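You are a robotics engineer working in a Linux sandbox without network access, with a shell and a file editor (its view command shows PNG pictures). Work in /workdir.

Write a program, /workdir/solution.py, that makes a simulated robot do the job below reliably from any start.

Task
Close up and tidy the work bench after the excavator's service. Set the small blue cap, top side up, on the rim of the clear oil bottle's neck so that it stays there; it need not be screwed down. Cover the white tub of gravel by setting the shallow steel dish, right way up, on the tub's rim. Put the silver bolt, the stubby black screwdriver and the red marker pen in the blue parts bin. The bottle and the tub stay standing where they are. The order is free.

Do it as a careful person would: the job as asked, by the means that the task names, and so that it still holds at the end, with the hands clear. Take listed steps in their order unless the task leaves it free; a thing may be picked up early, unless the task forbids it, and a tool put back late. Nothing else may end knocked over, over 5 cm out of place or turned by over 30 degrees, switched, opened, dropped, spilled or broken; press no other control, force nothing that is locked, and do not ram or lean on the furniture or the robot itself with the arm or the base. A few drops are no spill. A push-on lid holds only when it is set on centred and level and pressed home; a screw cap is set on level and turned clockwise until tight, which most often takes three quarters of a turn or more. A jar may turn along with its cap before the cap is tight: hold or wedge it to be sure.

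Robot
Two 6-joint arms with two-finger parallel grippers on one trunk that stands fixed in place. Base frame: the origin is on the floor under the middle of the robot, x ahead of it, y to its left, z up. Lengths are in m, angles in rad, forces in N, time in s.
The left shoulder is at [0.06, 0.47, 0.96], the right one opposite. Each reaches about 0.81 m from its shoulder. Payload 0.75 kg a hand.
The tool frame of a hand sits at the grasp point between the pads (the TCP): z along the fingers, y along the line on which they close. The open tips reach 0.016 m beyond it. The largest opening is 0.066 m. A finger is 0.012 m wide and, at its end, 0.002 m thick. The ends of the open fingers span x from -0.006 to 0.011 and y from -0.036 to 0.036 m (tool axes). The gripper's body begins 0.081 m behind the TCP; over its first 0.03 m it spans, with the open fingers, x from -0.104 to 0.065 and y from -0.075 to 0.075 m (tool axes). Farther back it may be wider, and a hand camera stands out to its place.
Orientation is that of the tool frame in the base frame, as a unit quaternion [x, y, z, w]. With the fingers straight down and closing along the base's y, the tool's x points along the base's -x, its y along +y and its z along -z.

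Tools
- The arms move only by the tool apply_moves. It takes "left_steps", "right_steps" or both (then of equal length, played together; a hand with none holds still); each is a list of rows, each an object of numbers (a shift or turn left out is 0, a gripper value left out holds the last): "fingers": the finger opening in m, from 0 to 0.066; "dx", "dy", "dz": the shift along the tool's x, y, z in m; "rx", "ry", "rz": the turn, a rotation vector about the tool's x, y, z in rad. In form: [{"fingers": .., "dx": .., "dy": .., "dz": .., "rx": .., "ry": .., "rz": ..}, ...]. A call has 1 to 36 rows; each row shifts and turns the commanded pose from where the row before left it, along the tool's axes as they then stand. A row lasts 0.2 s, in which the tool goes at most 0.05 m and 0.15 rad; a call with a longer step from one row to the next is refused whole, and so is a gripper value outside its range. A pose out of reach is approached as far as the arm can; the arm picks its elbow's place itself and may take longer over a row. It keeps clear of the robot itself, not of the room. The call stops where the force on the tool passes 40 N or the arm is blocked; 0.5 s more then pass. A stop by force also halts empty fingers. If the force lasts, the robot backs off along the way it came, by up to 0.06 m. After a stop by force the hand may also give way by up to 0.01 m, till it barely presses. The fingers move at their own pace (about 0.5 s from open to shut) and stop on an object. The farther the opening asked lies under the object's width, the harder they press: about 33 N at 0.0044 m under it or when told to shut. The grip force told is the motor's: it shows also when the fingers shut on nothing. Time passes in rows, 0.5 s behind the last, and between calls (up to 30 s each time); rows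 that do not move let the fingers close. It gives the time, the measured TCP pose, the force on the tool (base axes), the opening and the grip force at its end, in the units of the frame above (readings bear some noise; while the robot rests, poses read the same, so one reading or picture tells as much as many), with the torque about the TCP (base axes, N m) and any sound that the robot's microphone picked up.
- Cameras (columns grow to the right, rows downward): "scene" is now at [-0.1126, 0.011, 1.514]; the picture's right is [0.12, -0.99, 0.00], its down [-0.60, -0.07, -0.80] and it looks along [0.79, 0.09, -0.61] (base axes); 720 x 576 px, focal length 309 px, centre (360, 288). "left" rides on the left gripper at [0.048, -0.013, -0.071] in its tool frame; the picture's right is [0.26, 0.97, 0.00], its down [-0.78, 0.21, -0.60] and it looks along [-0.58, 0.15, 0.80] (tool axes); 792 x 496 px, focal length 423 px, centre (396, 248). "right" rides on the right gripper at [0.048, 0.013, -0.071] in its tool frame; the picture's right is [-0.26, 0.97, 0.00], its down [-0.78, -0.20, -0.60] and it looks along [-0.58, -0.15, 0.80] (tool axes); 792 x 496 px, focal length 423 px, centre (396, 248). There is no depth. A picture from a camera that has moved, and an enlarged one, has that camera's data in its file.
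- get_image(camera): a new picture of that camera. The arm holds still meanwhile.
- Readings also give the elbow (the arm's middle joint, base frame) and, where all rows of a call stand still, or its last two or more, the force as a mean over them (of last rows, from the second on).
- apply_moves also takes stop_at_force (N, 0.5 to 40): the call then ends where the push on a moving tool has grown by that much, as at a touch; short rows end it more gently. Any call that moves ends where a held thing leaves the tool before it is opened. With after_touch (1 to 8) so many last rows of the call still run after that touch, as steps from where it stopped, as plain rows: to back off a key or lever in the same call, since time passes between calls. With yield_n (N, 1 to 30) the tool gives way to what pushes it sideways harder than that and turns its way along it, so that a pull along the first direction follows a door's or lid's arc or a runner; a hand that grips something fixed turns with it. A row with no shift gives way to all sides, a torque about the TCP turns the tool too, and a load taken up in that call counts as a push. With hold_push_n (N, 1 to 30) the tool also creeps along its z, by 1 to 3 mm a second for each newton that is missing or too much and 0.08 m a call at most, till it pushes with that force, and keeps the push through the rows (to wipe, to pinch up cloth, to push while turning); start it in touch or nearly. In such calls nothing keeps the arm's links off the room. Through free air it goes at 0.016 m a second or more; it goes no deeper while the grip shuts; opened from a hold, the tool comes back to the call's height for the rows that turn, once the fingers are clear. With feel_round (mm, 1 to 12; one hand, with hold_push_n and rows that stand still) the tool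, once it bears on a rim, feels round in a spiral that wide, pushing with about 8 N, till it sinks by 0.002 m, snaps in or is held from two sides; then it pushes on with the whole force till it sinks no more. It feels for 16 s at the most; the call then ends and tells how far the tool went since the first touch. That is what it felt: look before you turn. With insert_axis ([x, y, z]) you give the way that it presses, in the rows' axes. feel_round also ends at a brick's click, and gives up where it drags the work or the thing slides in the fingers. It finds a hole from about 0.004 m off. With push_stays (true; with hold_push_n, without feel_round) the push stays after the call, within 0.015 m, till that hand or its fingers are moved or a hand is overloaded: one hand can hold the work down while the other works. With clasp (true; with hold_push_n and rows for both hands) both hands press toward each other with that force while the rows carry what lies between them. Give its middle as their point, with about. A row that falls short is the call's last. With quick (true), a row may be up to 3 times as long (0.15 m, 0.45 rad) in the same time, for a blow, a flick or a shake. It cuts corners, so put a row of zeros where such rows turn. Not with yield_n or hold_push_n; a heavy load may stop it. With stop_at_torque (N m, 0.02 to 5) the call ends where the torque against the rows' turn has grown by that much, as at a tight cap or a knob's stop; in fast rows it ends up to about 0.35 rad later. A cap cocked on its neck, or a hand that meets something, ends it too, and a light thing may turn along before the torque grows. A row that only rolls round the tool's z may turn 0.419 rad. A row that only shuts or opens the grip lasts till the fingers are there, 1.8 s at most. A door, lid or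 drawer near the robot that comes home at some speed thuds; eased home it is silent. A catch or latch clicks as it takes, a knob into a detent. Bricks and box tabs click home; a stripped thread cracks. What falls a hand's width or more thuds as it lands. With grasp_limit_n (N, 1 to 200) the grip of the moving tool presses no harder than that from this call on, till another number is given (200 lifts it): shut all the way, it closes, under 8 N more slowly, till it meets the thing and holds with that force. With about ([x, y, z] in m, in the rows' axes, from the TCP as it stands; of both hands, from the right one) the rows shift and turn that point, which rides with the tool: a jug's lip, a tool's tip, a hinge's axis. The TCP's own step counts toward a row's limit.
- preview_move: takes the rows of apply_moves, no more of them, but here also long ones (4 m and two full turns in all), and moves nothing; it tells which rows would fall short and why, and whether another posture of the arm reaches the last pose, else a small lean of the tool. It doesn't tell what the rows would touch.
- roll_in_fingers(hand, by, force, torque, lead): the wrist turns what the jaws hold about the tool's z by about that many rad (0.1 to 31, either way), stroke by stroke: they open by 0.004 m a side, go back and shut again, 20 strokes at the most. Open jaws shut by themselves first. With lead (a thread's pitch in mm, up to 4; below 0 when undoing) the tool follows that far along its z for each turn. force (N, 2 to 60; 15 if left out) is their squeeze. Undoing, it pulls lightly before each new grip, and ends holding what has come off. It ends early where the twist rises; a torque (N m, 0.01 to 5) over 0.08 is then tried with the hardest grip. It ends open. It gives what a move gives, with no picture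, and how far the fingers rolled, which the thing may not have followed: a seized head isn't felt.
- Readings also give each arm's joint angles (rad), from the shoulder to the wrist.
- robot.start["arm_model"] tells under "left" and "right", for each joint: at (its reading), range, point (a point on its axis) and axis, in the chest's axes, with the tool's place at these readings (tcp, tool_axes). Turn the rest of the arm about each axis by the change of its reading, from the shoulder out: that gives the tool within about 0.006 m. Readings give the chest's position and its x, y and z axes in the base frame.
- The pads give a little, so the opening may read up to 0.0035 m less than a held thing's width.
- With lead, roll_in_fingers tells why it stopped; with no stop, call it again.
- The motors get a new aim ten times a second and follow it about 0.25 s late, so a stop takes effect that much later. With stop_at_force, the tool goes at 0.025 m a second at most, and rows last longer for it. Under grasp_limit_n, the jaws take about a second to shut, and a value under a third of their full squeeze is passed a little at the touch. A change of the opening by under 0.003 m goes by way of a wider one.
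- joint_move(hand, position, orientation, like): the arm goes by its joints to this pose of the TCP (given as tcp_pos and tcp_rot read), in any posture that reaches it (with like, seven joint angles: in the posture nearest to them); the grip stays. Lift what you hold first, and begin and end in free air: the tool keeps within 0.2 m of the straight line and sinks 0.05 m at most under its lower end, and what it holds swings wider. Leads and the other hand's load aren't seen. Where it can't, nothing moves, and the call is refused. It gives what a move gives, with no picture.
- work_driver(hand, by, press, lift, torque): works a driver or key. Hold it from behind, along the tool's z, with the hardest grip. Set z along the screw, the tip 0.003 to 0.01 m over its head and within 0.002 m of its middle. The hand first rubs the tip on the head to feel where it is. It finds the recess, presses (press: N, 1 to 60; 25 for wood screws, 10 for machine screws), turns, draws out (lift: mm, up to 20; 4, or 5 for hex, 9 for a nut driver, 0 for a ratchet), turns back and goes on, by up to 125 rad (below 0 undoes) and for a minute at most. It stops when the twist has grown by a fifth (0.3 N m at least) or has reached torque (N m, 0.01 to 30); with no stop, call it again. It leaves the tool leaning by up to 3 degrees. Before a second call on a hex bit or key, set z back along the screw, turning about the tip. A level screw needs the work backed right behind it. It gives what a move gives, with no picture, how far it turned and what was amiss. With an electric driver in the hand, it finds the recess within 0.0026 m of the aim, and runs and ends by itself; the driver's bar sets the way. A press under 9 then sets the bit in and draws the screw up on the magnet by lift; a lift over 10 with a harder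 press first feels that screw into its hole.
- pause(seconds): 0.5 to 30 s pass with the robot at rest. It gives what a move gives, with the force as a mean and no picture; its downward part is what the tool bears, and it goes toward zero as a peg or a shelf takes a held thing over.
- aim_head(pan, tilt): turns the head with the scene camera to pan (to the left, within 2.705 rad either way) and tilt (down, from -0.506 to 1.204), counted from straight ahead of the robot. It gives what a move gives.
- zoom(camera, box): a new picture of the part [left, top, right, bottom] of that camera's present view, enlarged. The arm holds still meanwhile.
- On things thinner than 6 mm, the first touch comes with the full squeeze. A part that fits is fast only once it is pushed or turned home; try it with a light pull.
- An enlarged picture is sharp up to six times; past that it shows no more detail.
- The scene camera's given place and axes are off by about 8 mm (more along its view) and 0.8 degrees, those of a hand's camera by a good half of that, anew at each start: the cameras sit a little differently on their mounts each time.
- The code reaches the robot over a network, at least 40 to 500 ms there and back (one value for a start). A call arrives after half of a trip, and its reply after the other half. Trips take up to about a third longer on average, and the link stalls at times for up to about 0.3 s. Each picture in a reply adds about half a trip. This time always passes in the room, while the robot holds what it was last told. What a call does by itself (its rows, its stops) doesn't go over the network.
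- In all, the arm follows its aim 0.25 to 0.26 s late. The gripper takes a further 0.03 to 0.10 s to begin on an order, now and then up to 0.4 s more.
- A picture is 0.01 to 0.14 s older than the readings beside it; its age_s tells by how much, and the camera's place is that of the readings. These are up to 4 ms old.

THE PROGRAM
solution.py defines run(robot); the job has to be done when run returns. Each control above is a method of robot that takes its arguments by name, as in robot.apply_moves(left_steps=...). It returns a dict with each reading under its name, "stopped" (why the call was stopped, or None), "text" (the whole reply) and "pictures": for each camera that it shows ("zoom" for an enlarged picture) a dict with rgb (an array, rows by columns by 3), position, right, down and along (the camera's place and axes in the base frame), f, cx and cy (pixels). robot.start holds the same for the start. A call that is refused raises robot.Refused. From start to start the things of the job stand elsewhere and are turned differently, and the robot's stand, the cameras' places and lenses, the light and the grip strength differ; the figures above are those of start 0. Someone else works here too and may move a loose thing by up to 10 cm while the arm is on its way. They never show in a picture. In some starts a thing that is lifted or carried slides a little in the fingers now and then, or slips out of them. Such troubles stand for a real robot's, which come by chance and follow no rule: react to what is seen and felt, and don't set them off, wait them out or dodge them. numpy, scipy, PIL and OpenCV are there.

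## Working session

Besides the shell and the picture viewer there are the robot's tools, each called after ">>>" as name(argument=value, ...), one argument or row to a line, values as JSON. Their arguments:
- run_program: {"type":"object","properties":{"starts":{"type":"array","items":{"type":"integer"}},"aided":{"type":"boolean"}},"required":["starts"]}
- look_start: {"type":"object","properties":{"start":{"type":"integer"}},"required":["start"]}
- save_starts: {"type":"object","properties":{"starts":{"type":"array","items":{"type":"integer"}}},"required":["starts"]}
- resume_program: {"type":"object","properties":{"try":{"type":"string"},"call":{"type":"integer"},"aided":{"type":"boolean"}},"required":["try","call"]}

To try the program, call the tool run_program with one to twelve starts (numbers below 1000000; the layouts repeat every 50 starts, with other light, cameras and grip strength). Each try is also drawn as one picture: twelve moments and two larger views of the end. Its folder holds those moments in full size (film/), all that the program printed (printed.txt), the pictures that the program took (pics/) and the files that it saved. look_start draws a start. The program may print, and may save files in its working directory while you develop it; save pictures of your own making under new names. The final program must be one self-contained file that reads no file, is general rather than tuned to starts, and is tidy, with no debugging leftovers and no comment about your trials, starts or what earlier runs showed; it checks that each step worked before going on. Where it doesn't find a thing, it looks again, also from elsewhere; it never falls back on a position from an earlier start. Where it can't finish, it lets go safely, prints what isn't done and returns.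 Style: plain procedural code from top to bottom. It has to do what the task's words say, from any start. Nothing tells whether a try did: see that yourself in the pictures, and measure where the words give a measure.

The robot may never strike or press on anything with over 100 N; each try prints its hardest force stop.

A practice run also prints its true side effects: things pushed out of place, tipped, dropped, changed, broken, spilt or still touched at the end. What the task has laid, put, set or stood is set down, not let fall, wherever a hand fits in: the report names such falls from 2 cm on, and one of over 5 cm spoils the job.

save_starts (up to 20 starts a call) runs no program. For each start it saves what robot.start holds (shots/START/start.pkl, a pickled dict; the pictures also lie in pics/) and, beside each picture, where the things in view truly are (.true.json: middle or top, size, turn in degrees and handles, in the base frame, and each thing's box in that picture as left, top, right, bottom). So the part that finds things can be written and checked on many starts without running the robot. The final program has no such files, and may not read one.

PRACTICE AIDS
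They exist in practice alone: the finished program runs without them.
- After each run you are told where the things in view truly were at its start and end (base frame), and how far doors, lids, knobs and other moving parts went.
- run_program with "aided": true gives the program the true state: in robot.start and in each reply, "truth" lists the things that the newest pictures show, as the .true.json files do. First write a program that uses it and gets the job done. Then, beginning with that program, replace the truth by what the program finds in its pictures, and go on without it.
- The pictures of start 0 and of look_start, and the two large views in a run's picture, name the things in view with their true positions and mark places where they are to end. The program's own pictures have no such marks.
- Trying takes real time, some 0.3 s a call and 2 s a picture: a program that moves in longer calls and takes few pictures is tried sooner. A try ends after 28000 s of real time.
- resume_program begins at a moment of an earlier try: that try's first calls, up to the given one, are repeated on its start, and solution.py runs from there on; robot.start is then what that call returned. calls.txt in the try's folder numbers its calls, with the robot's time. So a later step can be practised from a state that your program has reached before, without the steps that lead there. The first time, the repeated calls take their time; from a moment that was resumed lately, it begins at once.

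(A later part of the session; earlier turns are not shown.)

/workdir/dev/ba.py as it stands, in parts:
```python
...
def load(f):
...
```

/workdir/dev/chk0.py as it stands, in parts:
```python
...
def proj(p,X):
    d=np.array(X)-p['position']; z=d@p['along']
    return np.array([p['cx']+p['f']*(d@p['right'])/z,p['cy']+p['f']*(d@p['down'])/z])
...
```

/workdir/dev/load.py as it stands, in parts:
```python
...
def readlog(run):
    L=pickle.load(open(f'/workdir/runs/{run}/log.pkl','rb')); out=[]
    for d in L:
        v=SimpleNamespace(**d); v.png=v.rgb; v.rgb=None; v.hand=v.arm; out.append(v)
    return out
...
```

>>> run_program(
  starts=[40,41,42,43,44,45,46,47,48,49],
  aided=false,
)

```text
start 40: the program ran to its end; ended at 379 s after 218 calls; force stops 0; side effects: none; picture: runs/049_start40/film.png
truly, at the start (base frame, m): lid middle [0.44, -0.4, 0.908], turned -90.0 degrees; bottle of hydraulic oil middle [0.325, -0.217, 0.994], turned -87.0 degrees; steel parts dish middle [0.549, 0.058, 0.921], turned -1.0 degrees; tub of model gravel middle [0.486, -0.11, 0.943], turned -6.0 degrees; marker pen middle [0.38, 0.438, 0.909], turned 6.0 degrees; parts bin middle [0.525, 0.27, 0.962], turned -178.0 degrees; stubby screwdriver middle [0.405, -0.007, 0.916], turned 175.0 degrees; bolt middle [0.321, -0.027, 0.909], turned -118.0 degrees; kitchen scale tare button middle [0.534, 0.455, 0.919], slid to -0.0 (shut 0.0, open 0.002); kitchen scale middle [0.62, 0.51, 0.909], turned -90.0 degrees; left bench drawer middle [0.418, 0.315, 0.789], slid to 0.0 (shut 0.0, open 0.34); right bench drawer middle [0.418, -0.27, 0.789], slid to 0.0 (shut 0.0, open 0.34)
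truly, at the end (base frame, m): lid middle [0.325, -0.217, 1.086], turned 79.0 degrees; bottle of hydraulic oil middle [0.325, -0.217, 0.994], turned -87.0 degrees; steel parts dish middle [0.486, -0.112, 0.996], turned -51.0 degrees; tub of model gravel middle [0.486, -0.11, 0.943], turned -6.0 degrees; parts bin middle [0.525, 0.27, 0.962], turned -178.0 degrees; kitchen scale middle [0.62, 0.51, 0.909], turned -90.0 degrees; left bench drawer middle [0.418, 0.315, 0.789], slid to 0.0 (shut 0.0, open 0.34); right bench drawer middle [0.418, -0.27, 0.789], slid to 0.0 (shut 0.0, open 0.34)
truly, parts that move: kitchen scale tare button slides from 0 (shut) to 2 (open) mm: -0 at the start, -0 to -0 on the way, -0 at the end; left bench drawer slides from 0 (shut) to 340 (open) mm: 0 at the start, 0 to 0 on the way, 0 at the end; right bench drawer slides from 0 (shut) to 340 (open) mm: 0 at the start, 0 to 0 on the way, 0 at the end; charger start key slides from 0 (shut) to 2 (open) mm: -0 at the start, -0 to -0 on the way, -0 at the end; oil flow dial turns from -120 (shut) to 120 (open) degrees: 0 at the start, 0 to 0 on the way, 0 at the end; transmitter power switch slides from -12 (shut) to 0 (open) mm: -0 at the start, -0 to -0 on the way, -0 at the end; left stick turns from 0 (shut) to 25 (open) degrees: 0 at the start, 0 to 0 on the way, 0 at the end; right stick turns from 0 (shut) to 25 (open) degrees: 0 at the start, 0 to 0 on the way, 0 at the end

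start 41: the program ran to its end; ended at 479 s after 284 calls; force stops 0; side effects: none; picture: runs/049_start41/film.png
truly, at the start (base frame, m): lid middle [0.54, -0.35, 0.908], turned -90.0 degrees; bottle of hydraulic oil middle [0.567, -0.253, 0.994], turned 1.0 degrees; steel parts dish middle [0.63, 0.098, 0.921], turned 1.0 degrees; tub of model gravel middle [0.612, -0.103, 0.943], turned 170.0 degrees; marker pen middle [0.525, 0.603, 0.909], turned 67.0 degrees; parts bin middle [0.625, 0.289, 0.962], turned 90.0 degrees; stubby screwdriver middle [0.479, 0.145, 0.916], turned 109.0 degrees; bolt middle [0.378, 0.158, 0.909], turned -137.0 degrees; kitchen scale tare button middle [0.634, 0.505, 0.919], slid to -0.0 (shut 0.0, open 0.002); left bench drawer middle [0.518, 0.365, 0.789], slid to 0.0 (shut 0.0, open 0.34)
truly, at the end (base frame, m): lid middle [0.567, -0.253, 1.086], turned -113.0 degrees; bottle of hydraulic oil middle [0.567, -0.253, 0.994], turned 1.0 degrees; steel parts dish middle [0.611, -0.103, 0.996], turned -53.0 degrees; tub of model gravel middle [0.612, -0.103, 0.943], turned 170.0 degrees; parts bin middle [0.625, 0.289, 0.962], turned 90.0 degrees; stubby screwdriver middle [0.677, 0.281, 0.92], turned 99.0 degrees; left bench drawer middle [0.518, 0.365, 0.789], slid to 0.0 (shut 0.0, open 0.34)
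truly, parts that move: kitchen scale tare button slides from 0 (shut) to 2 (open) mm: -0 at the start, -0 to -0 on the way, -0 at the end; left bench drawer slides from 0 (shut) to 340 (open) mm: 0 at the start, 0 to 0 on the way, 0 at the end; right bench drawer slides from 0 (shut) to 340 (open) mm: 0 at the start, 0 to 0 on the way, 0 at the end; charger start key slides from 0 (shut) to 2 (open) mm: -0 at the start, -0 to -0 on the way, -0 at the end; oil flow dial turns from -120 (shut) to 120 (open) degrees: 0 at the start, 0 to 0 on the way, 0 at the end; right stick turns from 0 (shut) to 25 (open) degrees: 0 at the start, 0 to 0 on the way, 0 at the end; right stick sideways turns from 0 (shut) to 25 (open) degrees: -0 at the start, -0 to -0 on the way, -0 at the end; right track lever turns from 0 (shut) to 25 (open) degrees: 0 at the start, 0 to 0 on the way, 0 at the end
Setback: the dish is not where it was expected.

start 42: the program ran to its end; ended at 563 s after 299 calls; force stops 2, the hardest at 45 N; side effects: none; picture: runs/049_start42/film.png
truly, at the start (base frame, m): lid middle [0.44, -0.5, 0.908], turned -90.0 degrees; bottle of hydraulic oil middle [0.476, -0.344, 0.994], turned -166.0 degrees; steel parts dish middle [0.502, -0.035, 0.921], turned -94.0 degrees; tub of model gravel middle [0.331, -0.261, 0.943], turned -47.0 degrees; marker pen middle [0.287, 0.399, 0.909], turned -121.0 degrees; parts bin middle [0.351, 0.171, 0.962], turned -86.0 degrees; stubby screwdriver middle [0.307, -0.054, 0.916], turned 146.0 degrees; bolt middle [0.335, -0.138, 0.909], turned 155.0 degrees; kitchen scale tare button middle [0.534, 0.355, 0.919], slid to -0.0 (shut 0.0, open 0.002); kitchen scale middle [0.62, 0.41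, 0.909], turned -90.0 degrees
truly, at the end (base frame, m): lid middle [0.476, -0.344, 1.086], turned -51.0 degrees; bottle of hydraulic oil middle [0.476, -0.344, 0.994], turned -166.0 degrees; steel parts dish middle [0.335, -0.264, 0.996], turned 130.0 degrees; tub of model gravel middle [0.331, -0.261, 0.943], turned -47.0 degrees; marker pen middle [0.326, 0.169, 0.913], turned 96.0 degrees; parts bin middle [0.352, 0.171, 0.962], turned -86.0 degrees; stubby screwdriver middle [0.377, 0.185, 0.913], turned -85.0 degrees; bolt middle [0.289, 0.137, 0.913], turned 93.0 degrees; kitchen scale tare button middle [0.534, 0.355, 0.919], slid to -0.0 (shut 0.0, open 0.002); right bench drawer middle [0.418, -0.37, 0.789], slid to 0.0 (shut 0.0, open 0.34); kitchen scale middle [0.62, 0.41, 0.909], turned -90.0 degrees
truly, parts that move: kitchen scale tare button slides from 0 (shut) to 2 (open) mm: -0 at the start, -0 to -0 on the way, -0 at the end; right bench drawer slides from 0 (shut) to 340 (open) mm: 0 at the start, 0 to 0 on the way, 0 at the end; left bench drawer slides from 0 (shut) to 340 (open) mm: 0 at the start, 0 to 0 on the way, 0 at the end; charger start key slides from 0 (shut) to 2 (open) mm: -0 at the start, -0 to -0 on the way, -0 at the end; oil flow dial turns from -120 (shut) to 120 (open) degrees: 0 at the start, 0 to 0 on the way, 0 at the end; right stick turns from 0 (shut) to 25 (open) degrees: 0 at the start, 0 to 0 on the way, 0 at the end; right stick sideways turns from 0 (shut) to 25 (open) degrees: -0 at the start, -0 to -0 on the way, -0 at the end; right track lever turns from 0 (shut) to 25 (open) degrees: 0 at the start, 0 to 0 on the way, 0 at the end
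Setback: the left arm was stopped: stopped in row 1 (left hand): the force on the tool passed its limit at 42 N (the readings are from after the stop); the commanded pose is now the measured one.
Setback: the left arm was stopped: stopped in row 1 (left hand): the force on the tool passed its limit at 45 N (the readings are from after the stop); the commanded pose is now the measured one.
Setback: the left arm was stopped: stopped in row 12 (left hand): the held thing left the tool; the commanded pose is now the measured one.

start 43: the program ran to its end; ended at 499 s after 306 calls; force stops 1, the hardest at 40 N; side effects: none; picture: runs/049_start43/film.png
truly, at the start (base frame, m): lid middle [0.54, -0.4, 0.908], turned -90.0 degrees; bottle of hydraulic oil middle [0.484, -0.23, 0.994], turned -81.0 degrees; steel parts dish middle [0.626, 0.068, 0.921], turned -17.0 degrees; tub of model gravel middle [0.54, -0.1, 0.943], turned -90.0 degrees; marker pen middle [0.538, 0.43, 0.909], turned -82.0 degrees; parts bin middle [0.56, 0.26, 0.962], turned -90.0 degrees; stubby screwdriver middle [0.374, 0.104, 0.916], turned 98.0 degrees; bolt middle [0.427, -0.119, 0.909], turned -53.0 degrees; kitchen scale tare button middle [0.634, 0.455, 0.919], slid to -0.0 (shut 0.0, open 0.002)
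truly, at the end (base frame, m): lid middle [0.484, -0.231, 1.087], turned -67.0 degrees; bottle of hydraulic oil middle [0.484, -0.23, 0.994], turned -81.0 degrees; steel parts dish middle [0.519, -0.128, 0.996], turned -9.0 degrees; tub of model gravel middle [0.518, -0.129, 0.943], turned -92.0 degrees; marker pen middle [0.548, 0.26, 0.913], turned 90.0 degrees; parts bin middle [0.56, 0.26, 0.962], turned -90.0 degrees; stubby screwdriver middle [0.614, 0.252, 0.92], turned 93.0 degrees
truly, parts that move: kitchen scale tare button slides from 0 (shut) to 2 (open) mm: -0 at the start, -0 to -0 on the way, -0 at the end; left bench drawer slides from 0 (shut) to 340 (open) mm: 0 at the start, 0 to 0 on the way, 0 at the end; charger start key slides from 0 (shut) to 2 (open) mm: -0 at the start, -0 to -0 on the way, -0 at the end; right bench drawer slides from 0 (shut) to 340 (open) mm: 0 at the start, 0 to 0 on the way, 0 at the end; oil flow dial turns from -120 (shut) to 120 (open) degrees: 0 at the start, 0 to 0 on the way, 0 at the end; transmitter power switch slides from -12 (shut) to 0 (open) mm: -0 at the start, -0 to -0 on the way, -0 at the end; right stick turns from 0 (shut) to 25 (open) degrees: 0 at the start, 0 to 0 on the way, 0 at the end; right stick sideways turns from 0 (shut) to 25 (open) degrees: -0 at the start, -0 to -0 on the way, -0 at the end
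Setback: the tub is not where it was expected.
Setback: the right arm was stopped: stopped in row 4 (right hand): the force on the tool passed its limit at 40 N (the readings are from after the stop); the commanded pose is now the measured one.

start 44: the program ran to its end; ended at 424 s after 223 calls; force stops 0; side effects: none; picture: runs/049_start44/film.png
truly, at the start (base frame, m): lid middle [0.54, -0.3, 0.908], turned -90.0 degrees; bottle of hydraulic oil middle [0.407, -0.187, 0.994], turned -23.0 degrees; steel parts dish middle [0.62, 0.16, 0.921], turned -90.0 degrees; tub of model gravel middle [0.459, 0.027, 0.943], turned -101.0 degrees; marker pen middle [0.518, 0.539, 0.909], turned -27.0 degrees; parts bin middle [0.548, 0.404, 0.962], turned -88.0 degrees; stubby screwdriver middle [0.504, 0.22, 0.916], turned 91.0 degrees; bolt middle [0.417, 0.141, 0.909], turned -17.0 degrees
truly, at the end (base frame, m): lid middle [0.407, -0.187, 1.086], turned -114.0 degrees; bottle of hydraulic oil middle [0.407, -0.187, 0.994], turned -23.0 degrees; steel parts dish middle [0.46, 0.027, 0.996], turned -79.0 degrees; tub of model gravel middle [0.459, 0.027, 0.943], turned -101.0 degrees; marker pen middle [0.523, 0.407, 0.913], turned 48.0 degrees; parts bin middle [0.548, 0.404, 0.962], turned -88.0 degrees; stubby screwdriver middle [0.585, 0.397, 0.92], turned 90.0 degrees; left bench drawer middle [0.518, 0.415, 0.789], slid to 0.0 (shut 0.0, open 0.34)
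truly, parts that move: left bench drawer slides from 0 (shut) to 340 (open) mm: 0 at the start, 0 to 0 on the way, 0 at the end; kitchen scale tare button slides from 0 (shut) to 2 (open) mm: -0 at the start, -0 to -0 on the way, -0 at the end; right bench drawer slides from 0 (shut) to 340 (open) mm: 0 at the start, 0 to 0 on the way, 0 at the end; oil flow dial turns from -120 (shut) to 120 (open) degrees: 0 at the start, 0 to 0 on the way, 0 at the end; transmitter power switch slides from -12 (shut) to 0 (open) mm: -0 at the start, -0 to -0 on the way, -0 at the end; charger start key slides from 0 (shut) to 2 (open) mm: -0 at the start, -0 to -0 on the way, -0 at the end; right stick sideways turns from 0 (shut) to 25 (open) degrees: -0 at the start, -0 to -0 on the way, -0 at the end; left stick sideways turns from 0 (shut) to 25 (open) degrees: -0 at the start, -0 to -0 on the way, -0 at the end

start 45: the program ran to its end; ended at 500 s after 314 calls; force stops 0; side effects: nut dish bolt8 was dropped, not set down; bolt was let fall 10 cm into its place; picture: runs/049_start45/film.png
truly, at the start (base frame, m): lid middle [0.44, -0.3, 0.908], turned -90.0 degrees; bottle of hydraulic oil middle [0.323, -0.221, 0.994], turned 137.0 degrees; steel parts dish middle [0.509, 0.161, 0.921], turned -100.0 degrees; tub of model gravel middle [0.362, -0.078, 0.943], turned -67.0 degrees; marker pen middle [0.304, 0.482, 0.909], turned 166.0 degrees; parts bin middle [0.522, 0.391, 0.962], turned 69.0 degrees; stubby screwdriver middle [0.296, 0.175, 0.916], turned 2.0 degrees; bolt middle [0.31, 0.081, 0.909], turned -91.0 degrees
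truly, at the end (base frame, m): lid middle [0.323, -0.221, 1.086], turned -59.0 degrees; bottle of hydraulic oil middle [0.323, -0.221, 0.994], turned 137.0 degrees; steel parts dish middle [0.362, -0.079, 0.996], turned -142.0 degrees; tub of model gravel middle [0.362, -0.078, 0.943], turned -67.0 degrees; marker pen middle [0.54, 0.389, 0.912], turned 91.0 degrees; parts bin middle [0.522, 0.391, 0.962], turned 69.0 degrees; stubby screwdriver middle [0.571, 0.379, 0.92], turned -110.0 degrees; left bench drawer middle [0.418, 0.415, 0.789], slid to 0.0 (shut 0.0, open 0.34); kitchen scale middle [0.62, 0.61, 0.909], turned -90.0 degrees
truly, parts that move: left bench drawer slides from 0 (shut) to 340 (open) mm: 0 at the start, 0 to 0 on the way, 0 at the end; kitchen scale tare button slides from 0 (shut) to 2 (open) mm: -0 at the start, -0 to -0 on the way, -0 at the end; charger start key slides from 0 (shut) to 2 (open) mm: -0 at the start, -0 to -0 on the way, -0 at the end; right bench drawer slides from 0 (shut) to 340 (open) mm: 0 at the start, 0 to 0 on the way, 0 at the end; oil flow dial turns from -120 (shut) to 120 (open) degrees: 0 at the start, 0 to 0 on the way, 0 at the end; transmitter power switch slides from -12 (shut) to 0 (open) mm: -0 at the start, -0 to -0 on the way, -0 at the end; right stick turns from 0 (shut) to 25 (open) degrees: 0 at the start, 0 to 0 on the way, 0 at the end; right stick sideways turns from 0 (shut) to 25 (open) degrees: -0 at the start, -0 to -0 on the way, -0 at the end
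Setback: the left arm was stopped: stopped in row 10 (left hand): the held thing left the tool; the commanded pose is now the measured one.
Setback: the left arm was stopped: stopped in row 10 (left hand): the held thing left the tool; the commanded pose is now the measured one.

start 46: the program ran to its end; ended at 551 s after 305 calls; force stops 0; side effects: none; picture: runs/049_start46/film.png
truly, at the start (base frame, m): lid middle [0.54, -0.3, 0.908], turned -90.0 degrees; bottle of hydraulic oil middle [0.482, -0.161, 0.994], turned -112.0 degrees; steel parts dish middle [0.653, 0.168, 0.921], turned 92.0 degrees; tub of model gravel middle [0.577, -0.017, 0.943], turned 124.0 degrees; marker pen middle [0.472, 0.478, 0.909], turned -1.0 degrees; parts bin middle [0.627, 0.35, 0.962], turned 81.0 degrees; stubby screwdriver middle [0.45, 0.277, 0.916], turned -88.0 degrees; bolt middle [0.435, 0.057, 0.909], turned 144.0 degrees
truly, at the end (base frame, m): lid middle [0.482, -0.161, 1.086], turned -146.0 degrees; bottle of hydraulic oil middle [0.482, -0.161, 0.994], turned -112.0 degrees; steel parts dish middle [0.58, -0.017, 0.996], turned 42.0 degrees; tub of model gravel middle [0.577, -0.017, 0.943], turned 124.0 degrees; parts bin middle [0.627, 0.35, 0.962], turned 81.0 degrees; stubby screwdriver middle [0.674, 0.352, 0.92], turned -104.0 degrees; left bench drawer middle [0.518, 0.415, 0.789], slid to 0.0 (shut 0.0, open 0.34)
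truly, parts that move: kitchen scale tare button slides from 0 (shut) to 2 (open) mm: -0 at the start, -0 to -0 on the way, -0 at the end; left bench drawer slides from 0 (shut) to 340 (open) mm: 0 at the start, 0 to 0 on the way, 0 at the end; oil flow dial turns from -120 (shut) to 120 (open) degrees: 0 at the start, 0 to 0 on the way, 0 at the end; right bench drawer slides from 0 (shut) to 340 (open) mm: 0 at the start, 0 to 0 on the way, 0 at the end; charger start key slides from 0 (shut) to 2 (open) mm: -0 at the start, -0 to -0 on the way, -0 at the end; transmitter power switch slides from -12 (shut) to 0 (open) mm: -0 at the start, -0 to -0 on the way, -0 at the end; right stick turns from 0 (shut) to 25 (open) degrees: 0 at the start, 0 to 0 on the way, 0 at the end; right stick sideways turns from 0 (shut) to 25 (open) degrees: -0 at the start, -0 to -0 on the way, -0 at the end
Setback: the marker is not where it was expected.

start 47: the program ran to its end; ended at 452 s after 221 calls; force stops 0; side effects: none; picture: runs/049_start47/film.png
truly, at the start (base frame, m): lid middle [0.54, -0.45, 0.908], turned -90.0 degrees; bottle of hydraulic oil middle [0.54, -0.343, 0.994], turned -178.0 degrees; steel parts dish middle [0.622, 0.017, 0.921], turned -179.0 degrees; tub of model gravel middle [0.508, -0.159, 0.943], turned -31.0 degrees; marker pen middle [0.495, 0.36, 0.909], turned 179.0 degrees; parts bin middle [0.585, 0.199, 0.962], turned 91.0 degrees; stubby screwdriver middle [0.459, 0.04, 0.916], turned -44.0 degrees; bolt middle [0.368, -0.031, 0.909], turned 87.0 degrees; kitchen scale tare button middle [0.634, 0.405, 0.919], slid to -0.0 (shut 0.0, open 0.002)
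truly, at the end (base frame, m): lid middle [0.54, -0.343, 1.086], turned -128.0 degrees; bottle of hydraulic oil middle [0.54, -0.343, 0.994], turned -178.0 degrees; steel parts dish middle [0.512, -0.162, 0.996], turned 156.0 degrees; tub of model gravel middle [0.508, -0.159, 0.943], turned -31.0 degrees; parts bin middle [0.585, 0.199, 0.962], turned 91.0 degrees; stubby screwdriver middle [0.614, 0.196, 0.92], turned -78.0 degrees
truly, parts that move: kitchen scale tare button slides from 0 (shut) to 2 (open) mm: -0 at the start, -0 to -0 on the way, -0 at the end; left bench drawer slides from 0 (shut) to 340 (open) mm: 0 at the start, 0 to 0 on the way, 0 at the end; charger start key slides from 0 (shut) to 2 (open) mm: -0 at the start, -0 to -0 on the way, -0 at the end; right bench drawer slides from 0 (shut) to 340 (open) mm: 0 at the start, 0 to 0 on the way, 0 at the end; oil flow dial turns from -120 (shut) to 120 (open) degrees: 0 at the start, 0 to 0 on the way, 0 at the end; right stick turns from 0 (shut) to 25 (open) degrees: 0 at the start, 0 to 0 on the way, 0 at the end; right stick sideways turns from 0 (shut) to 25 (open) degrees: -0 at the start, -0 to -0 on the way, -0 at the end; left track lever turns from 0 (shut) to 25 (open) degrees: 0 at the start, 0 to 0 on the way, 0 at the end

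start 48: the program ran to its end; ended at 466 s after 247 calls; force stops 0; side effects: none; picture: runs/049_start48/film.png
truly, at the start (base frame, m): lid middle [0.54, -0.5, 0.908], turned -90.0 degrees; bottle of hydraulic oil middle [0.476, -0.343, 0.994], turned -58.0 degrees; steel parts dish middle [0.62, -0.04, 0.921], turned -90.0 degrees; tub of model gravel middle [0.496, -0.21, 0.943], turned -75.0 degrees; marker pen middle [0.513, 0.396, 0.909], turned 164.0 degrees; parts bin middle [0.631, 0.173, 0.962], turned 88.0 degrees; stubby screwdriver middle [0.372, 0.054, 0.916], turned 76.0 degrees; bolt middle [0.505, -0.069, 0.909], turned -115.0 degrees; kitchen scale tare button middle [0.634, 0.355, 0.919], slid to -0.0 (shut 0.0, open 0.002); right bench drawer middle [0.518, -0.37, 0.789], slid to 0.0 (shut 0.0, open 0.34)
truly, at the end (base frame, m): lid middle [0.476, -0.343, 1.086], turned 104.0 degrees; bottle of hydraulic oil middle [0.476, -0.343, 0.994], turned -58.0 degrees; steel parts dish middle [0.498, -0.211, 0.996], turned -93.0 degrees; tub of model gravel middle [0.496, -0.21, 0.943], turned -74.0 degrees; parts bin middle [0.628, 0.174, 0.962], turned 88.0 degrees; stubby screwdriver middle [0.674, 0.161, 0.92], turned 106.0 degrees; right bench drawer middle [0.518, -0.37, 0.789], slid to 0.0 (shut 0.0, open 0.34)
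truly, parts that move: kitchen scale tare button slides from 0 (shut) to 2 (open) mm: -0 at the start, -0 to -0 on the way, -0 at the end; right bench drawer slides from 0 (shut) to 340 (open) mm: 0 at the start, 0 to 0 on the way, 0 at the end; left bench drawer slides from 0 (shut) to 340 (open) mm: 0 at the start, 0 to 0 on the way, 0 at the end; charger start key slides from 0 (shut) to 2 (open) mm: -0 at the start, -0 to -0 on the way, -0 at the end; oil flow dial turns from -120 (shut) to 120 (open) degrees: 0 at the start, 0 to 0 on the way, 0 at the end; right stick turns from 0 (shut) to 25 (open) degrees: 0 at the start, 0 to 0 on the way, 0 at the end; right stick sideways turns from 0 (shut) to 25 (open) degrees: -0 at the start, -0 to -0 on the way, -0 at the end; left stick sideways turns from 0 (shut) to 25 (open) degrees: -0 at the start, -0 to -0 on the way, -0 at the end

start 49: the program ran to its end; ended at 437 s after 229 calls; force stops 0; side effects: none; picture: runs/049_start49/film.png
truly, at the start (base frame, m): lid middle [0.49, -0.45, 0.908], turned -90.0 degrees; bottle of hydraulic oil middle [0.56, -0.312, 0.994], turned 121.0 degrees; steel parts dish middle [0.57, 0.01, 0.921], turned -90.0 degrees; tub of model gravel middle [0.551, -0.156, 0.943], turned -154.0 degrees; marker pen middle [0.378, 0.428, 0.909], turned -145.0 degrees; parts bin middle [0.51, 0.21, 0.962], turned -90.0 degrees; stubby screwdriver middle [0.393, 0.098, 0.916], turned -6.0 degrees; bolt middle [0.33, -0.093, 0.909], turned 109.0 degrees; kitchen scale tare button middle [0.584, 0.405, 0.919], slid to -0.0 (shut 0.0, open 0.002); right bench drawer middle [0.468, -0.32, 0.789], slid to 0.0 (shut 0.0, open 0.34); kitchen scale middle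 [0.67, 0.46, 0.909], turned -90.0 degrees
truly, at the end (base frame, m): lid middle [0.56, -0.312, 1.086], turned -94.0 degrees; bottle of hydraulic oil middle [0.56, -0.312, 0.994], turned 121.0 degrees; steel parts dish middle [0.551, -0.156, 0.996], turned -91.0 degrees; tub of model gravel middle [0.551, -0.156, 0.943], turned -154.0 degrees; marker pen middle [0.516, 0.21, 0.912], turned -103.0 degrees; parts bin middle [0.51, 0.21, 0.962], turned -90.0 degrees; stubby screwdriver middle [0.453, 0.204, 0.92], turned -98.0 degrees; bolt middle [0.577, 0.2, 0.911], turned 118.0 degrees; right bench drawer middle [0.468, -0.32, 0.789], slid to 0.0 (shut 0.0, open 0.34); kitchen scale middle [0.67, 0.46, 0.909], turned -90.0 degrees
truly, parts that move: kitchen scale tare button slides from 0 (shut) to 2 (open) mm: -0 at the start, -0 to -0 on the way, -0 at the end; right bench drawer slides from 0 (shut) to 340 (open) mm: 0 at the start, 0 to 0 on the way, 0 at the end; left bench drawer slides from 0 (shut) to 340 (open) mm: 0 at the start, 0 to 0 on the way, 0 at the end; charger start key slides from 0 (shut) to 2 (open) mm: -0 at the start, -0 to -0 on the way, -0 at the end; oil flow dial turns from -120 (shut) to 120 (open) degrees: 0 at the start, 0 to 0 on the way, 0 at the end; transmitter power switch slides from -12 (shut) to 0 (open) mm: -0 at the start, -0 to -0 on the way, -0 at the end; right stick turns from 0 (shut) to 25 (open) degrees: 0 at the start, 0 to 0 on the way, 0 at the end; right stick sideways turns from 0 (shut) to 25 (open) degrees: -0 at the start, -0 to -0 on the way, -0 at the end
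Setback: the bolt has to be gripped in another way.
```

View /workdir/runs/049_start45/film.png

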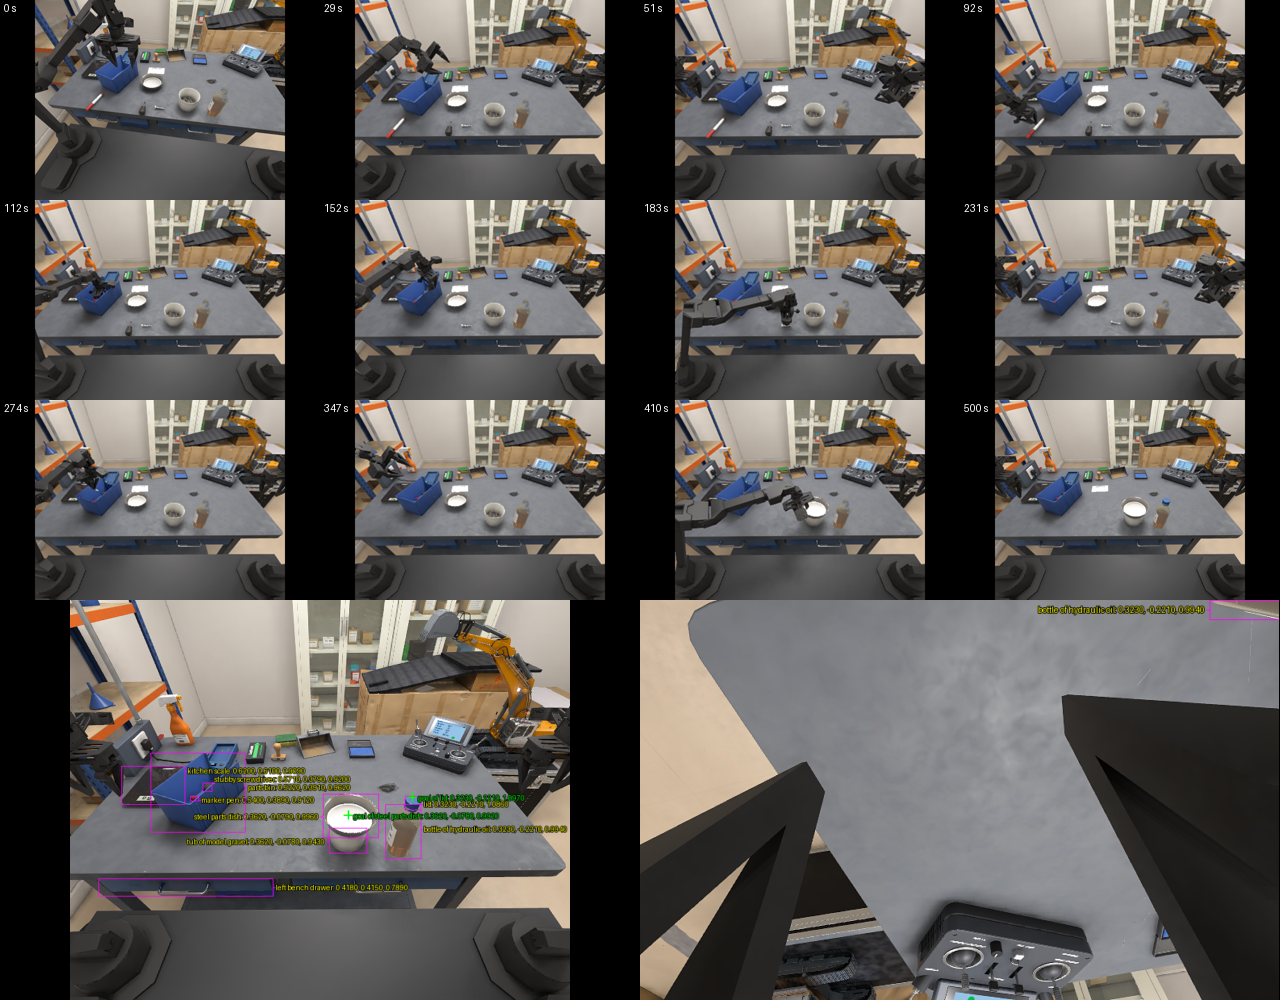

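```bash
cd /workdir/runs/049_start45; ls; ls film; cat printed.txt; wc -l calls.txt; cut -c1-220 calls.txt | sed -n 95,215p; ls pics | tail -30
```

```text
calls.txt
film
film.png
pics
printed.txt
solution.py
00_0s.png
01_29s.png
02_51s.png
03_92s.png
04_112s.png
05_152s.png
06_183s.png
07_231s.png
08_274s.png
09_347s.png
10_410s.png
11_500s.png
Setback: the left arm was stopped: stopped in row 10 (left hand): the held thing left the tool; the commanded pose is now the measured one.
Setback: the left arm was stopped: stopped in row 10 (left hand): the held thing left the tool; the commanded pose is now the measured one.
314 calls.txt
95 170.0 s get_image
96 170.2 s zoom
97 173.2 s apply_moves
98 178.6 s apply_moves
99 178.7 s get_image
100 178.9 s zoom
101 183.1 s apply_moves
102 184.4 s apply_moves
103 184.5 s get_image
104 184.7 s zoom
105 186.2 s apply_moves
106 188.2 s apply_moves
107 188.3 s get_image
108 188.4 s zoom
109 190.0 s apply_moves
110 191.0 s apply_moves
111 193.0 s apply_moves
112 193.1 s get_image
113 193.3 s zoom
114 196.6 s apply_moves
115 197.5 s apply_moves
116 199.7 s apply_moves
117 205.1 s apply_moves
118 206.3 s apply_moves
119 207.1 s apply_moves
120 207.2 s zoom
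121 207.3 s zoom
122 207.4 s zoom
123 207.5 s zoom
124 207.6 s zoom
125 207.8 s zoom
126 210.6 s apply_moves
127 210.7 s get_image
128 214.6 s apply_moves
129 214.6 s get_image
130 219.1 s apply_moves
131 219.1 s get_image
132 224.6 s apply_moves
133 227.4 s apply_moves
134 227.4 s get_image
135 231.3 s apply_moves
136 231.4 s get_image
137 235.8 s apply_moves
138 235.8 s get_image
139 241.3 s apply_moves
140 241.4 s zoom
141 241.5 s zoom
142 241.6 s zoom
143 241.7 s zoom
144 241.8 s zoom
145 242.0 s zoom
146 245.8 s apply_moves
147 251.4 s apply_moves
148 251.5 s get_image
149 251.7 s zoom
150 256.4 s apply_moves
151 257.6 s apply_moves
152 258.7 s apply_moves
153 258.8 s get_image
154 259.0 s zoom
155 260.6 s apply_moves
156 262.5 s apply_moves
157 262.6 s get_image
158 262.8 s zoom
159 264.2 s apply_moves
160 265.2 s apply_moves
161 267.4 s apply_moves
162 267.5 s get_image
163 267.6 s zoom
164 273.7 s apply_moves
165 273.8 s get_image
166 274.0 s zoom
167 277.4 s apply_moves
168 278.4 s apply_moves
169 280.6 s apply_moves
170 285.4 s apply_moves
171 286.6 s apply_moves
172 287.3 s apply_moves
173 287.4 s zoom
174 287.5 s zoom
175 287.6 s zoom
176 287.8 s zoom
177 287.9 s zoom
178 288.0 s zoom
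179 290.9 s apply_moves
180 290.9 s get_image
181 294.9 s apply_moves
182 295.0 s get_image
183 299.4 s apply_moves
184 299.5 s get_image
185 304.9 s apply_moves
186 307.7 s apply_moves
187 307.8 s get_image
188 311.6 s apply_moves
189 311.7 s get_image
190 316.1 s apply_moves
191 316.2 s get_image
192 321.6 s apply_moves
193 321.7 s zoom
194 321.8 s zoom
195 321.9 s zoom
196 322.0 s zoom
197 322.1 s zoom
198 322.3 s zoom
199 328.3 s apply_moves
200 328.4 s get_image
201 333.2 s apply_moves
202 333.3 s get_image
203 341.1 s apply_moves
204 342.5 s apply_moves
205 342.6 s get_image
206 346.6 s apply_moves
207 346.7 s get_image
208 352.3 s apply_moves
209 353.1 s apply_moves
210 353.2 s get_image
211 358.0 s apply_moves
212 358.1 s get_image
213 366.0 s apply_moves
214 367.4 s apply_moves
215 367.5 s get_image
329_zoom.json
329_zoom.png
330_zoom.json
330_zoom.png
331_zoom.json
331_zoom.png
333_left.json
333_left.png
335_left.json
335_left.png
337_left.json
337_left.png
341_right.json
341_right.png
343_right.json
343_right.png
345_right.json
345_right.png
347_zoom.json
347_zoom.png
348_zoom.json
348_zoom.png
349_zoom.json
349_zoom.png
350_zoom.json
350_zoom.png
351_zoom.json
351_zoom.png
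352_zoom.json
352_zoom.png
```

```bash
cd /workdir/dev; cat > lastbin.py <<'E'
import sys,glob,json,re,os
import numpy as np, cv2
# usage: lastbin.py out.png run:x,y ...
rows=[]
for arg in sys.argv[2:]:
    run,xy=arg.split(':'); x,y=map(float,xy.split(','))
    d=glob.glob(f'/workdir/runs/{run}')[0]
    lefts=sorted(glob.glob(d+'/pics/*_left.png'))[-3:]
    tiles=[]
    for p in lefts:
        j=json.load(open(p[:-4]+'.json'))
        im=cv2.imread(p)
        P=np.array([x,y,0.92])-np.array(j['position'])
        R=np.array([j['right'],j['down'],j['along']])
        l=R@P; u=j['cx']+j['f']*l[0]/l[2]; v=j['cy']+j['f']*l[1]/l[2]
        h=j['f']*0.13/l[2]
        M=np.array([[130/h,0,130-u*130/h],[0,130/h,130-v*130/h]])
        t=cv2.warpAffine(im,M,(260,260),flags=cv2.INTER_CUBIC)
        t=(255*(t/255.)**0.7).astype(np.uint8)
        cv2.putText(t,run[4:],(4,14),0,0.5,(0,255,255),1)
        tiles.append(t)
    rows.append(np.hstack(tiles))
if len(rows)%2: rows.append(np.zeros_like(rows[0]))
cv2.imwrite(sys.argv[1],np.vstack([np.hstack(rows[i:i+2]) for i in range(0,len(rows),2)]))
E
cat ../runs/049_start45/pics/333_left.json; python lastbin.py /tmp/lastbin49.png 049_start40:.525,.27 049_start41:.625,.289 049_start42:.352,.171 049_start43:.56,.26 049_start44:.548,.404 049_start45:.522,.391 049_start46:.627,.35 049_start47:.585,.199 049_start48:.628,.174 049_start49:.51,.21; ls ../runs/049_start45/pics | grep left.png | tr '\n' ' '
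```

```text
{"position": [0.3911, 0.3325, 1.2834], "right": [-0.515, 0.6834, -0.5175], "down": [0.76, 0.6432, 0.0932], "along": [0.3966, -0.3452, -0.8507], "f": 423.4, "cx": 396.0, "cy": 248.0, "age_s": 0.138}000_left.png 008_left.png 011_left.png 013_left.png 016_left.png 018_left.png 021_left.png 023_left.png 054_left.png 058_left.png 061_left.png 067_left.png 071_left.png 075_left.png 082_left.png 087_left.png 090_left.png 094_left.png 099_left.png 104_left.png 108_left.png 114_left.png 119_left.png 124_left.png 128_left.png 134_left.png 150_left.png 152_left.png 155_left.png 174_left.png 180_left.png 184_left.png 189_left.png 193_left.png 209_left.png 211_left.png 213_left.png 231_left.png 233_left.png 236_left.png 239_left.png 261_left.png 264_left.png 267_left.png 272_left.png 275_left.png 278_left.png 285_left.png 333_left.png 335_left.png 337_left.png 
```

View /tmp/lastbin49.png

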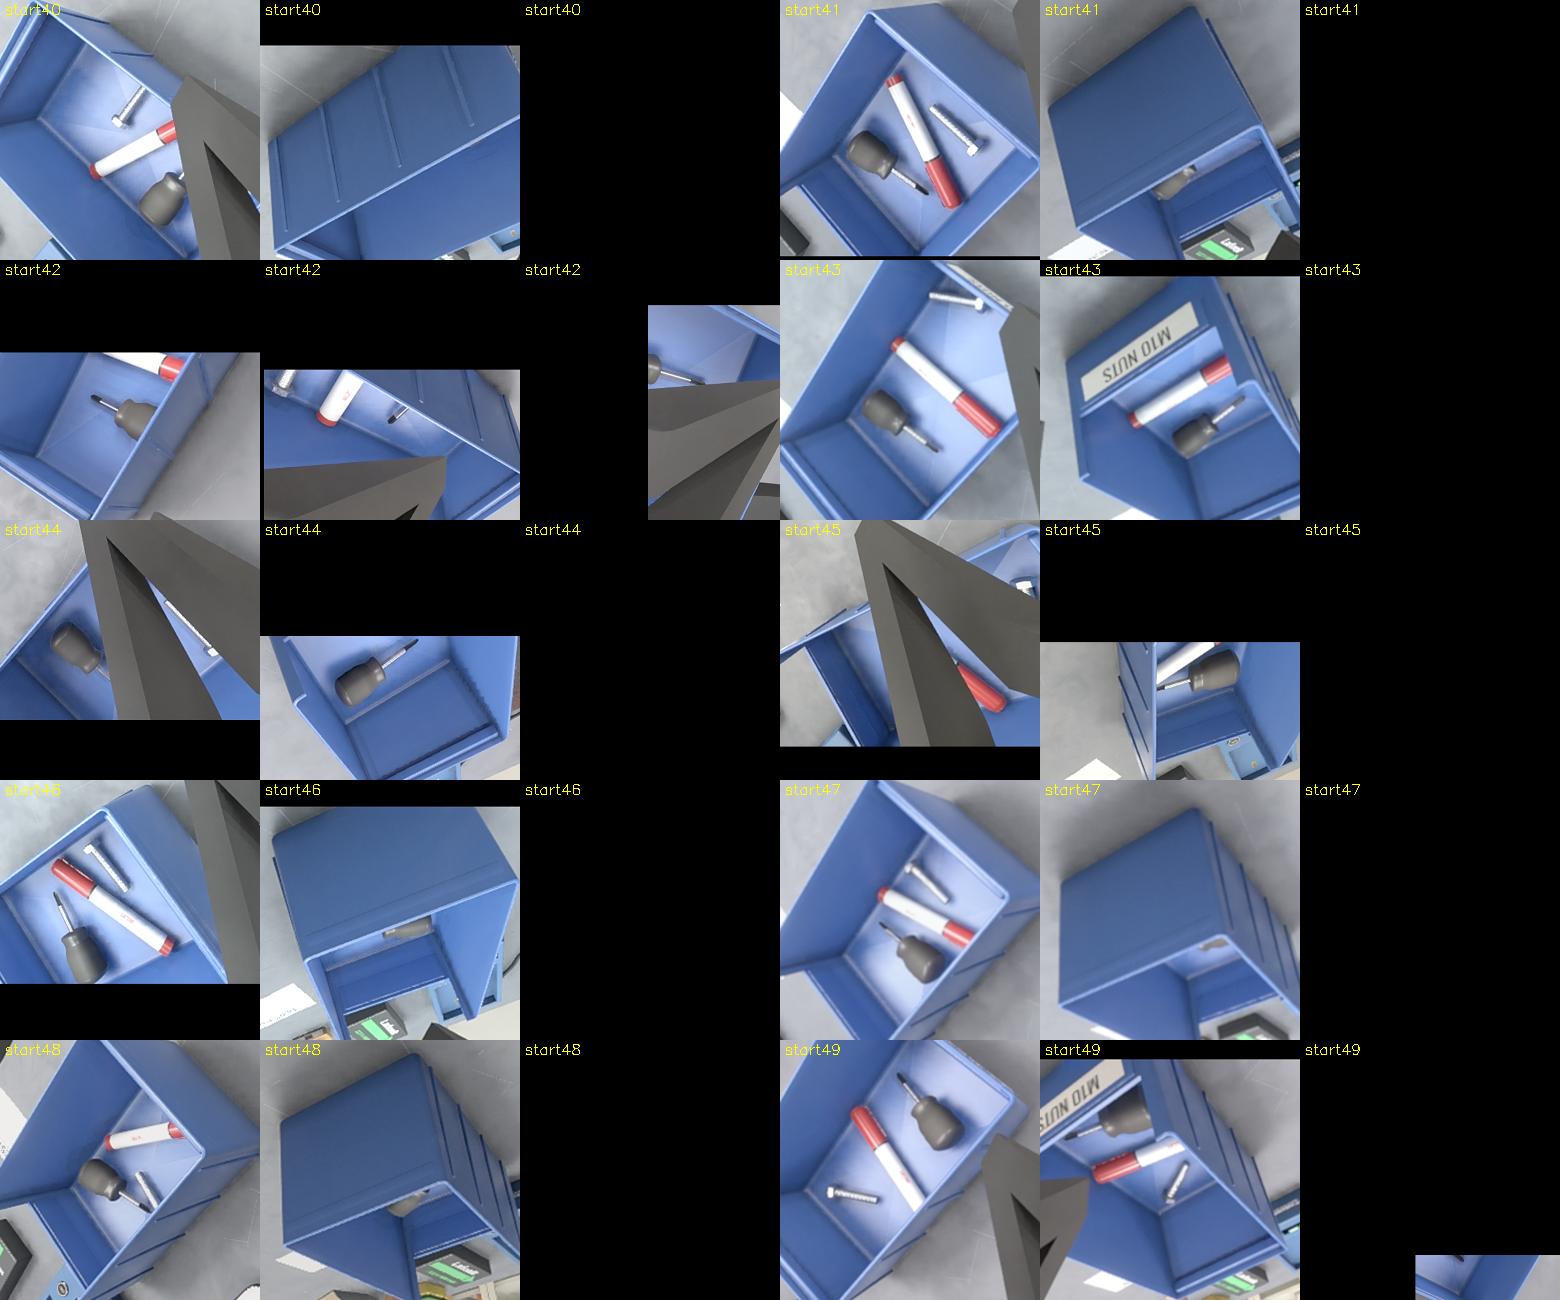

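```bash
cd /workdir/dev; cat > grid.py <<'E'
import sys,cv2,numpy as np,os
out,cols,w=sys.argv[1],int(sys.argv[2]),int(sys.argv[3])
h=int(w*0.68)
t=[]
for p in sys.argv[4:]:
    im=cv2.resize(cv2.imread(p),(w,h),interpolation=cv2.INTER_AREA)
    cv2.putText(im,os.path.basename(p)[:-4],(4,16),0,0.55,(0,255,255),1); t.append(im)
while len(t)%cols: t.append(np.zeros_like(t[0]))
cv2.imwrite(out,np.vstack([np.hstack(t[i:i+cols]) for i in range(0,len(t),cols)]))
E
P=../runs/049_start45/pics; python grid.py /tmp/g45.png 3 520 $P/128_left.png $P/134_left.png $P/184_left.png $P/189_left.png $P/193_left.png $P/209_left.png; ls ../runs/049_start43/pics | grep png | tr '\n' ' '
```

```text
000_left.png 000_right.png 000_scene.png 008_left.png 010_left.png 013_left.png 016_left.png 018_left.png 021_left.png 023_left.png 027_right.png 029_right.png 032_right.png 035_right.png 037_right.png 040_right.png 042_right.png 045_zoom.png 046_zoom.png 047_zoom.png 048_zoom.png 049_zoom.png 050_zoom.png 055_left.png 056_zoom.png 058_left.png 059_zoom.png 062_left.png 063_zoom.png 066_left.png 067_zoom.png 071_left.png 072_zoom.png 075_left.png 076_zoom.png 082_left.png 083_zoom.png 087_left.png 088_zoom.png 090_left.png 091_zoom.png 095_left.png 096_zoom.png 100_left.png 101_zoom.png 104_left.png 105_zoom.png 109_left.png 110_zoom.png 115_left.png 116_zoom.png 120_left.png 121_zoom.png 124_left.png 125_zoom.png 128_left.png 129_zoom.png 133_left.png 134_zoom.png 137_left.png 138_zoom.png 141_left.png 142_zoom.png 147_left.png 148_zoom.png 152_left.png 153_zoom.png 155_left.png 156_zoom.png 158_left.png 159_zoom.png 164_left.png 165_zoom.png 167_left.png 168_zoom.png 171_left.png 172_zoom.png 178_left.png 179_zoom.png 184_right.png 185_zoom.png 188_right.png 189_zoom.png 192_right.png 193_zoom.png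 197_right.png 198_zoom.png 201_right.png 202_zoom.png 204_right.png 205_zoom.png 208_right.png 209_zoom.png 211_right.png 212_zoom.png 222_zoom.png 223_zoom.png 224_zoom.png 225_zoom.png 226_zoom.png 227_zoom.png 229_left.png 232_left.png 234_left.png 237_right.png 239_right.png 242_right.png 244_zoom.png 245_zoom.png 246_zoom.png 247_zoom.png 248_zoom.png 249_zoom.png 254_right.png 255_zoom.png 257_right.png 258_zoom.png 260_right.png 261_zoom.png 266_right.png 267_zoom.png 269_right.png 270_zoom.png 273_right.png 274_zoom.png 279_right.png 280_zoom.png 284_right.png 285_zoom.png 287_right.png 288_zoom.png 290_right.png 291_zoom.png 295_right.png 296_zoom.png 298_right.png 299_zoom.png 302_right.png 303_zoom.png 305_right.png 306_zoom.png 308_right.png 312_right.png 313_zoom.png 317_zoom.png 318_zoom.png 319_zoom.png 320_zoom.png 321_zoom.png 322_zoom.png 324_left.png 327_left.png 329_left.png 332_right.png 334_right.png 336_right.png 339_zoom.png 340_zoom.png 341_zoom.png 342_zoom.png 343_zoom.png 344_zoom.png 
```

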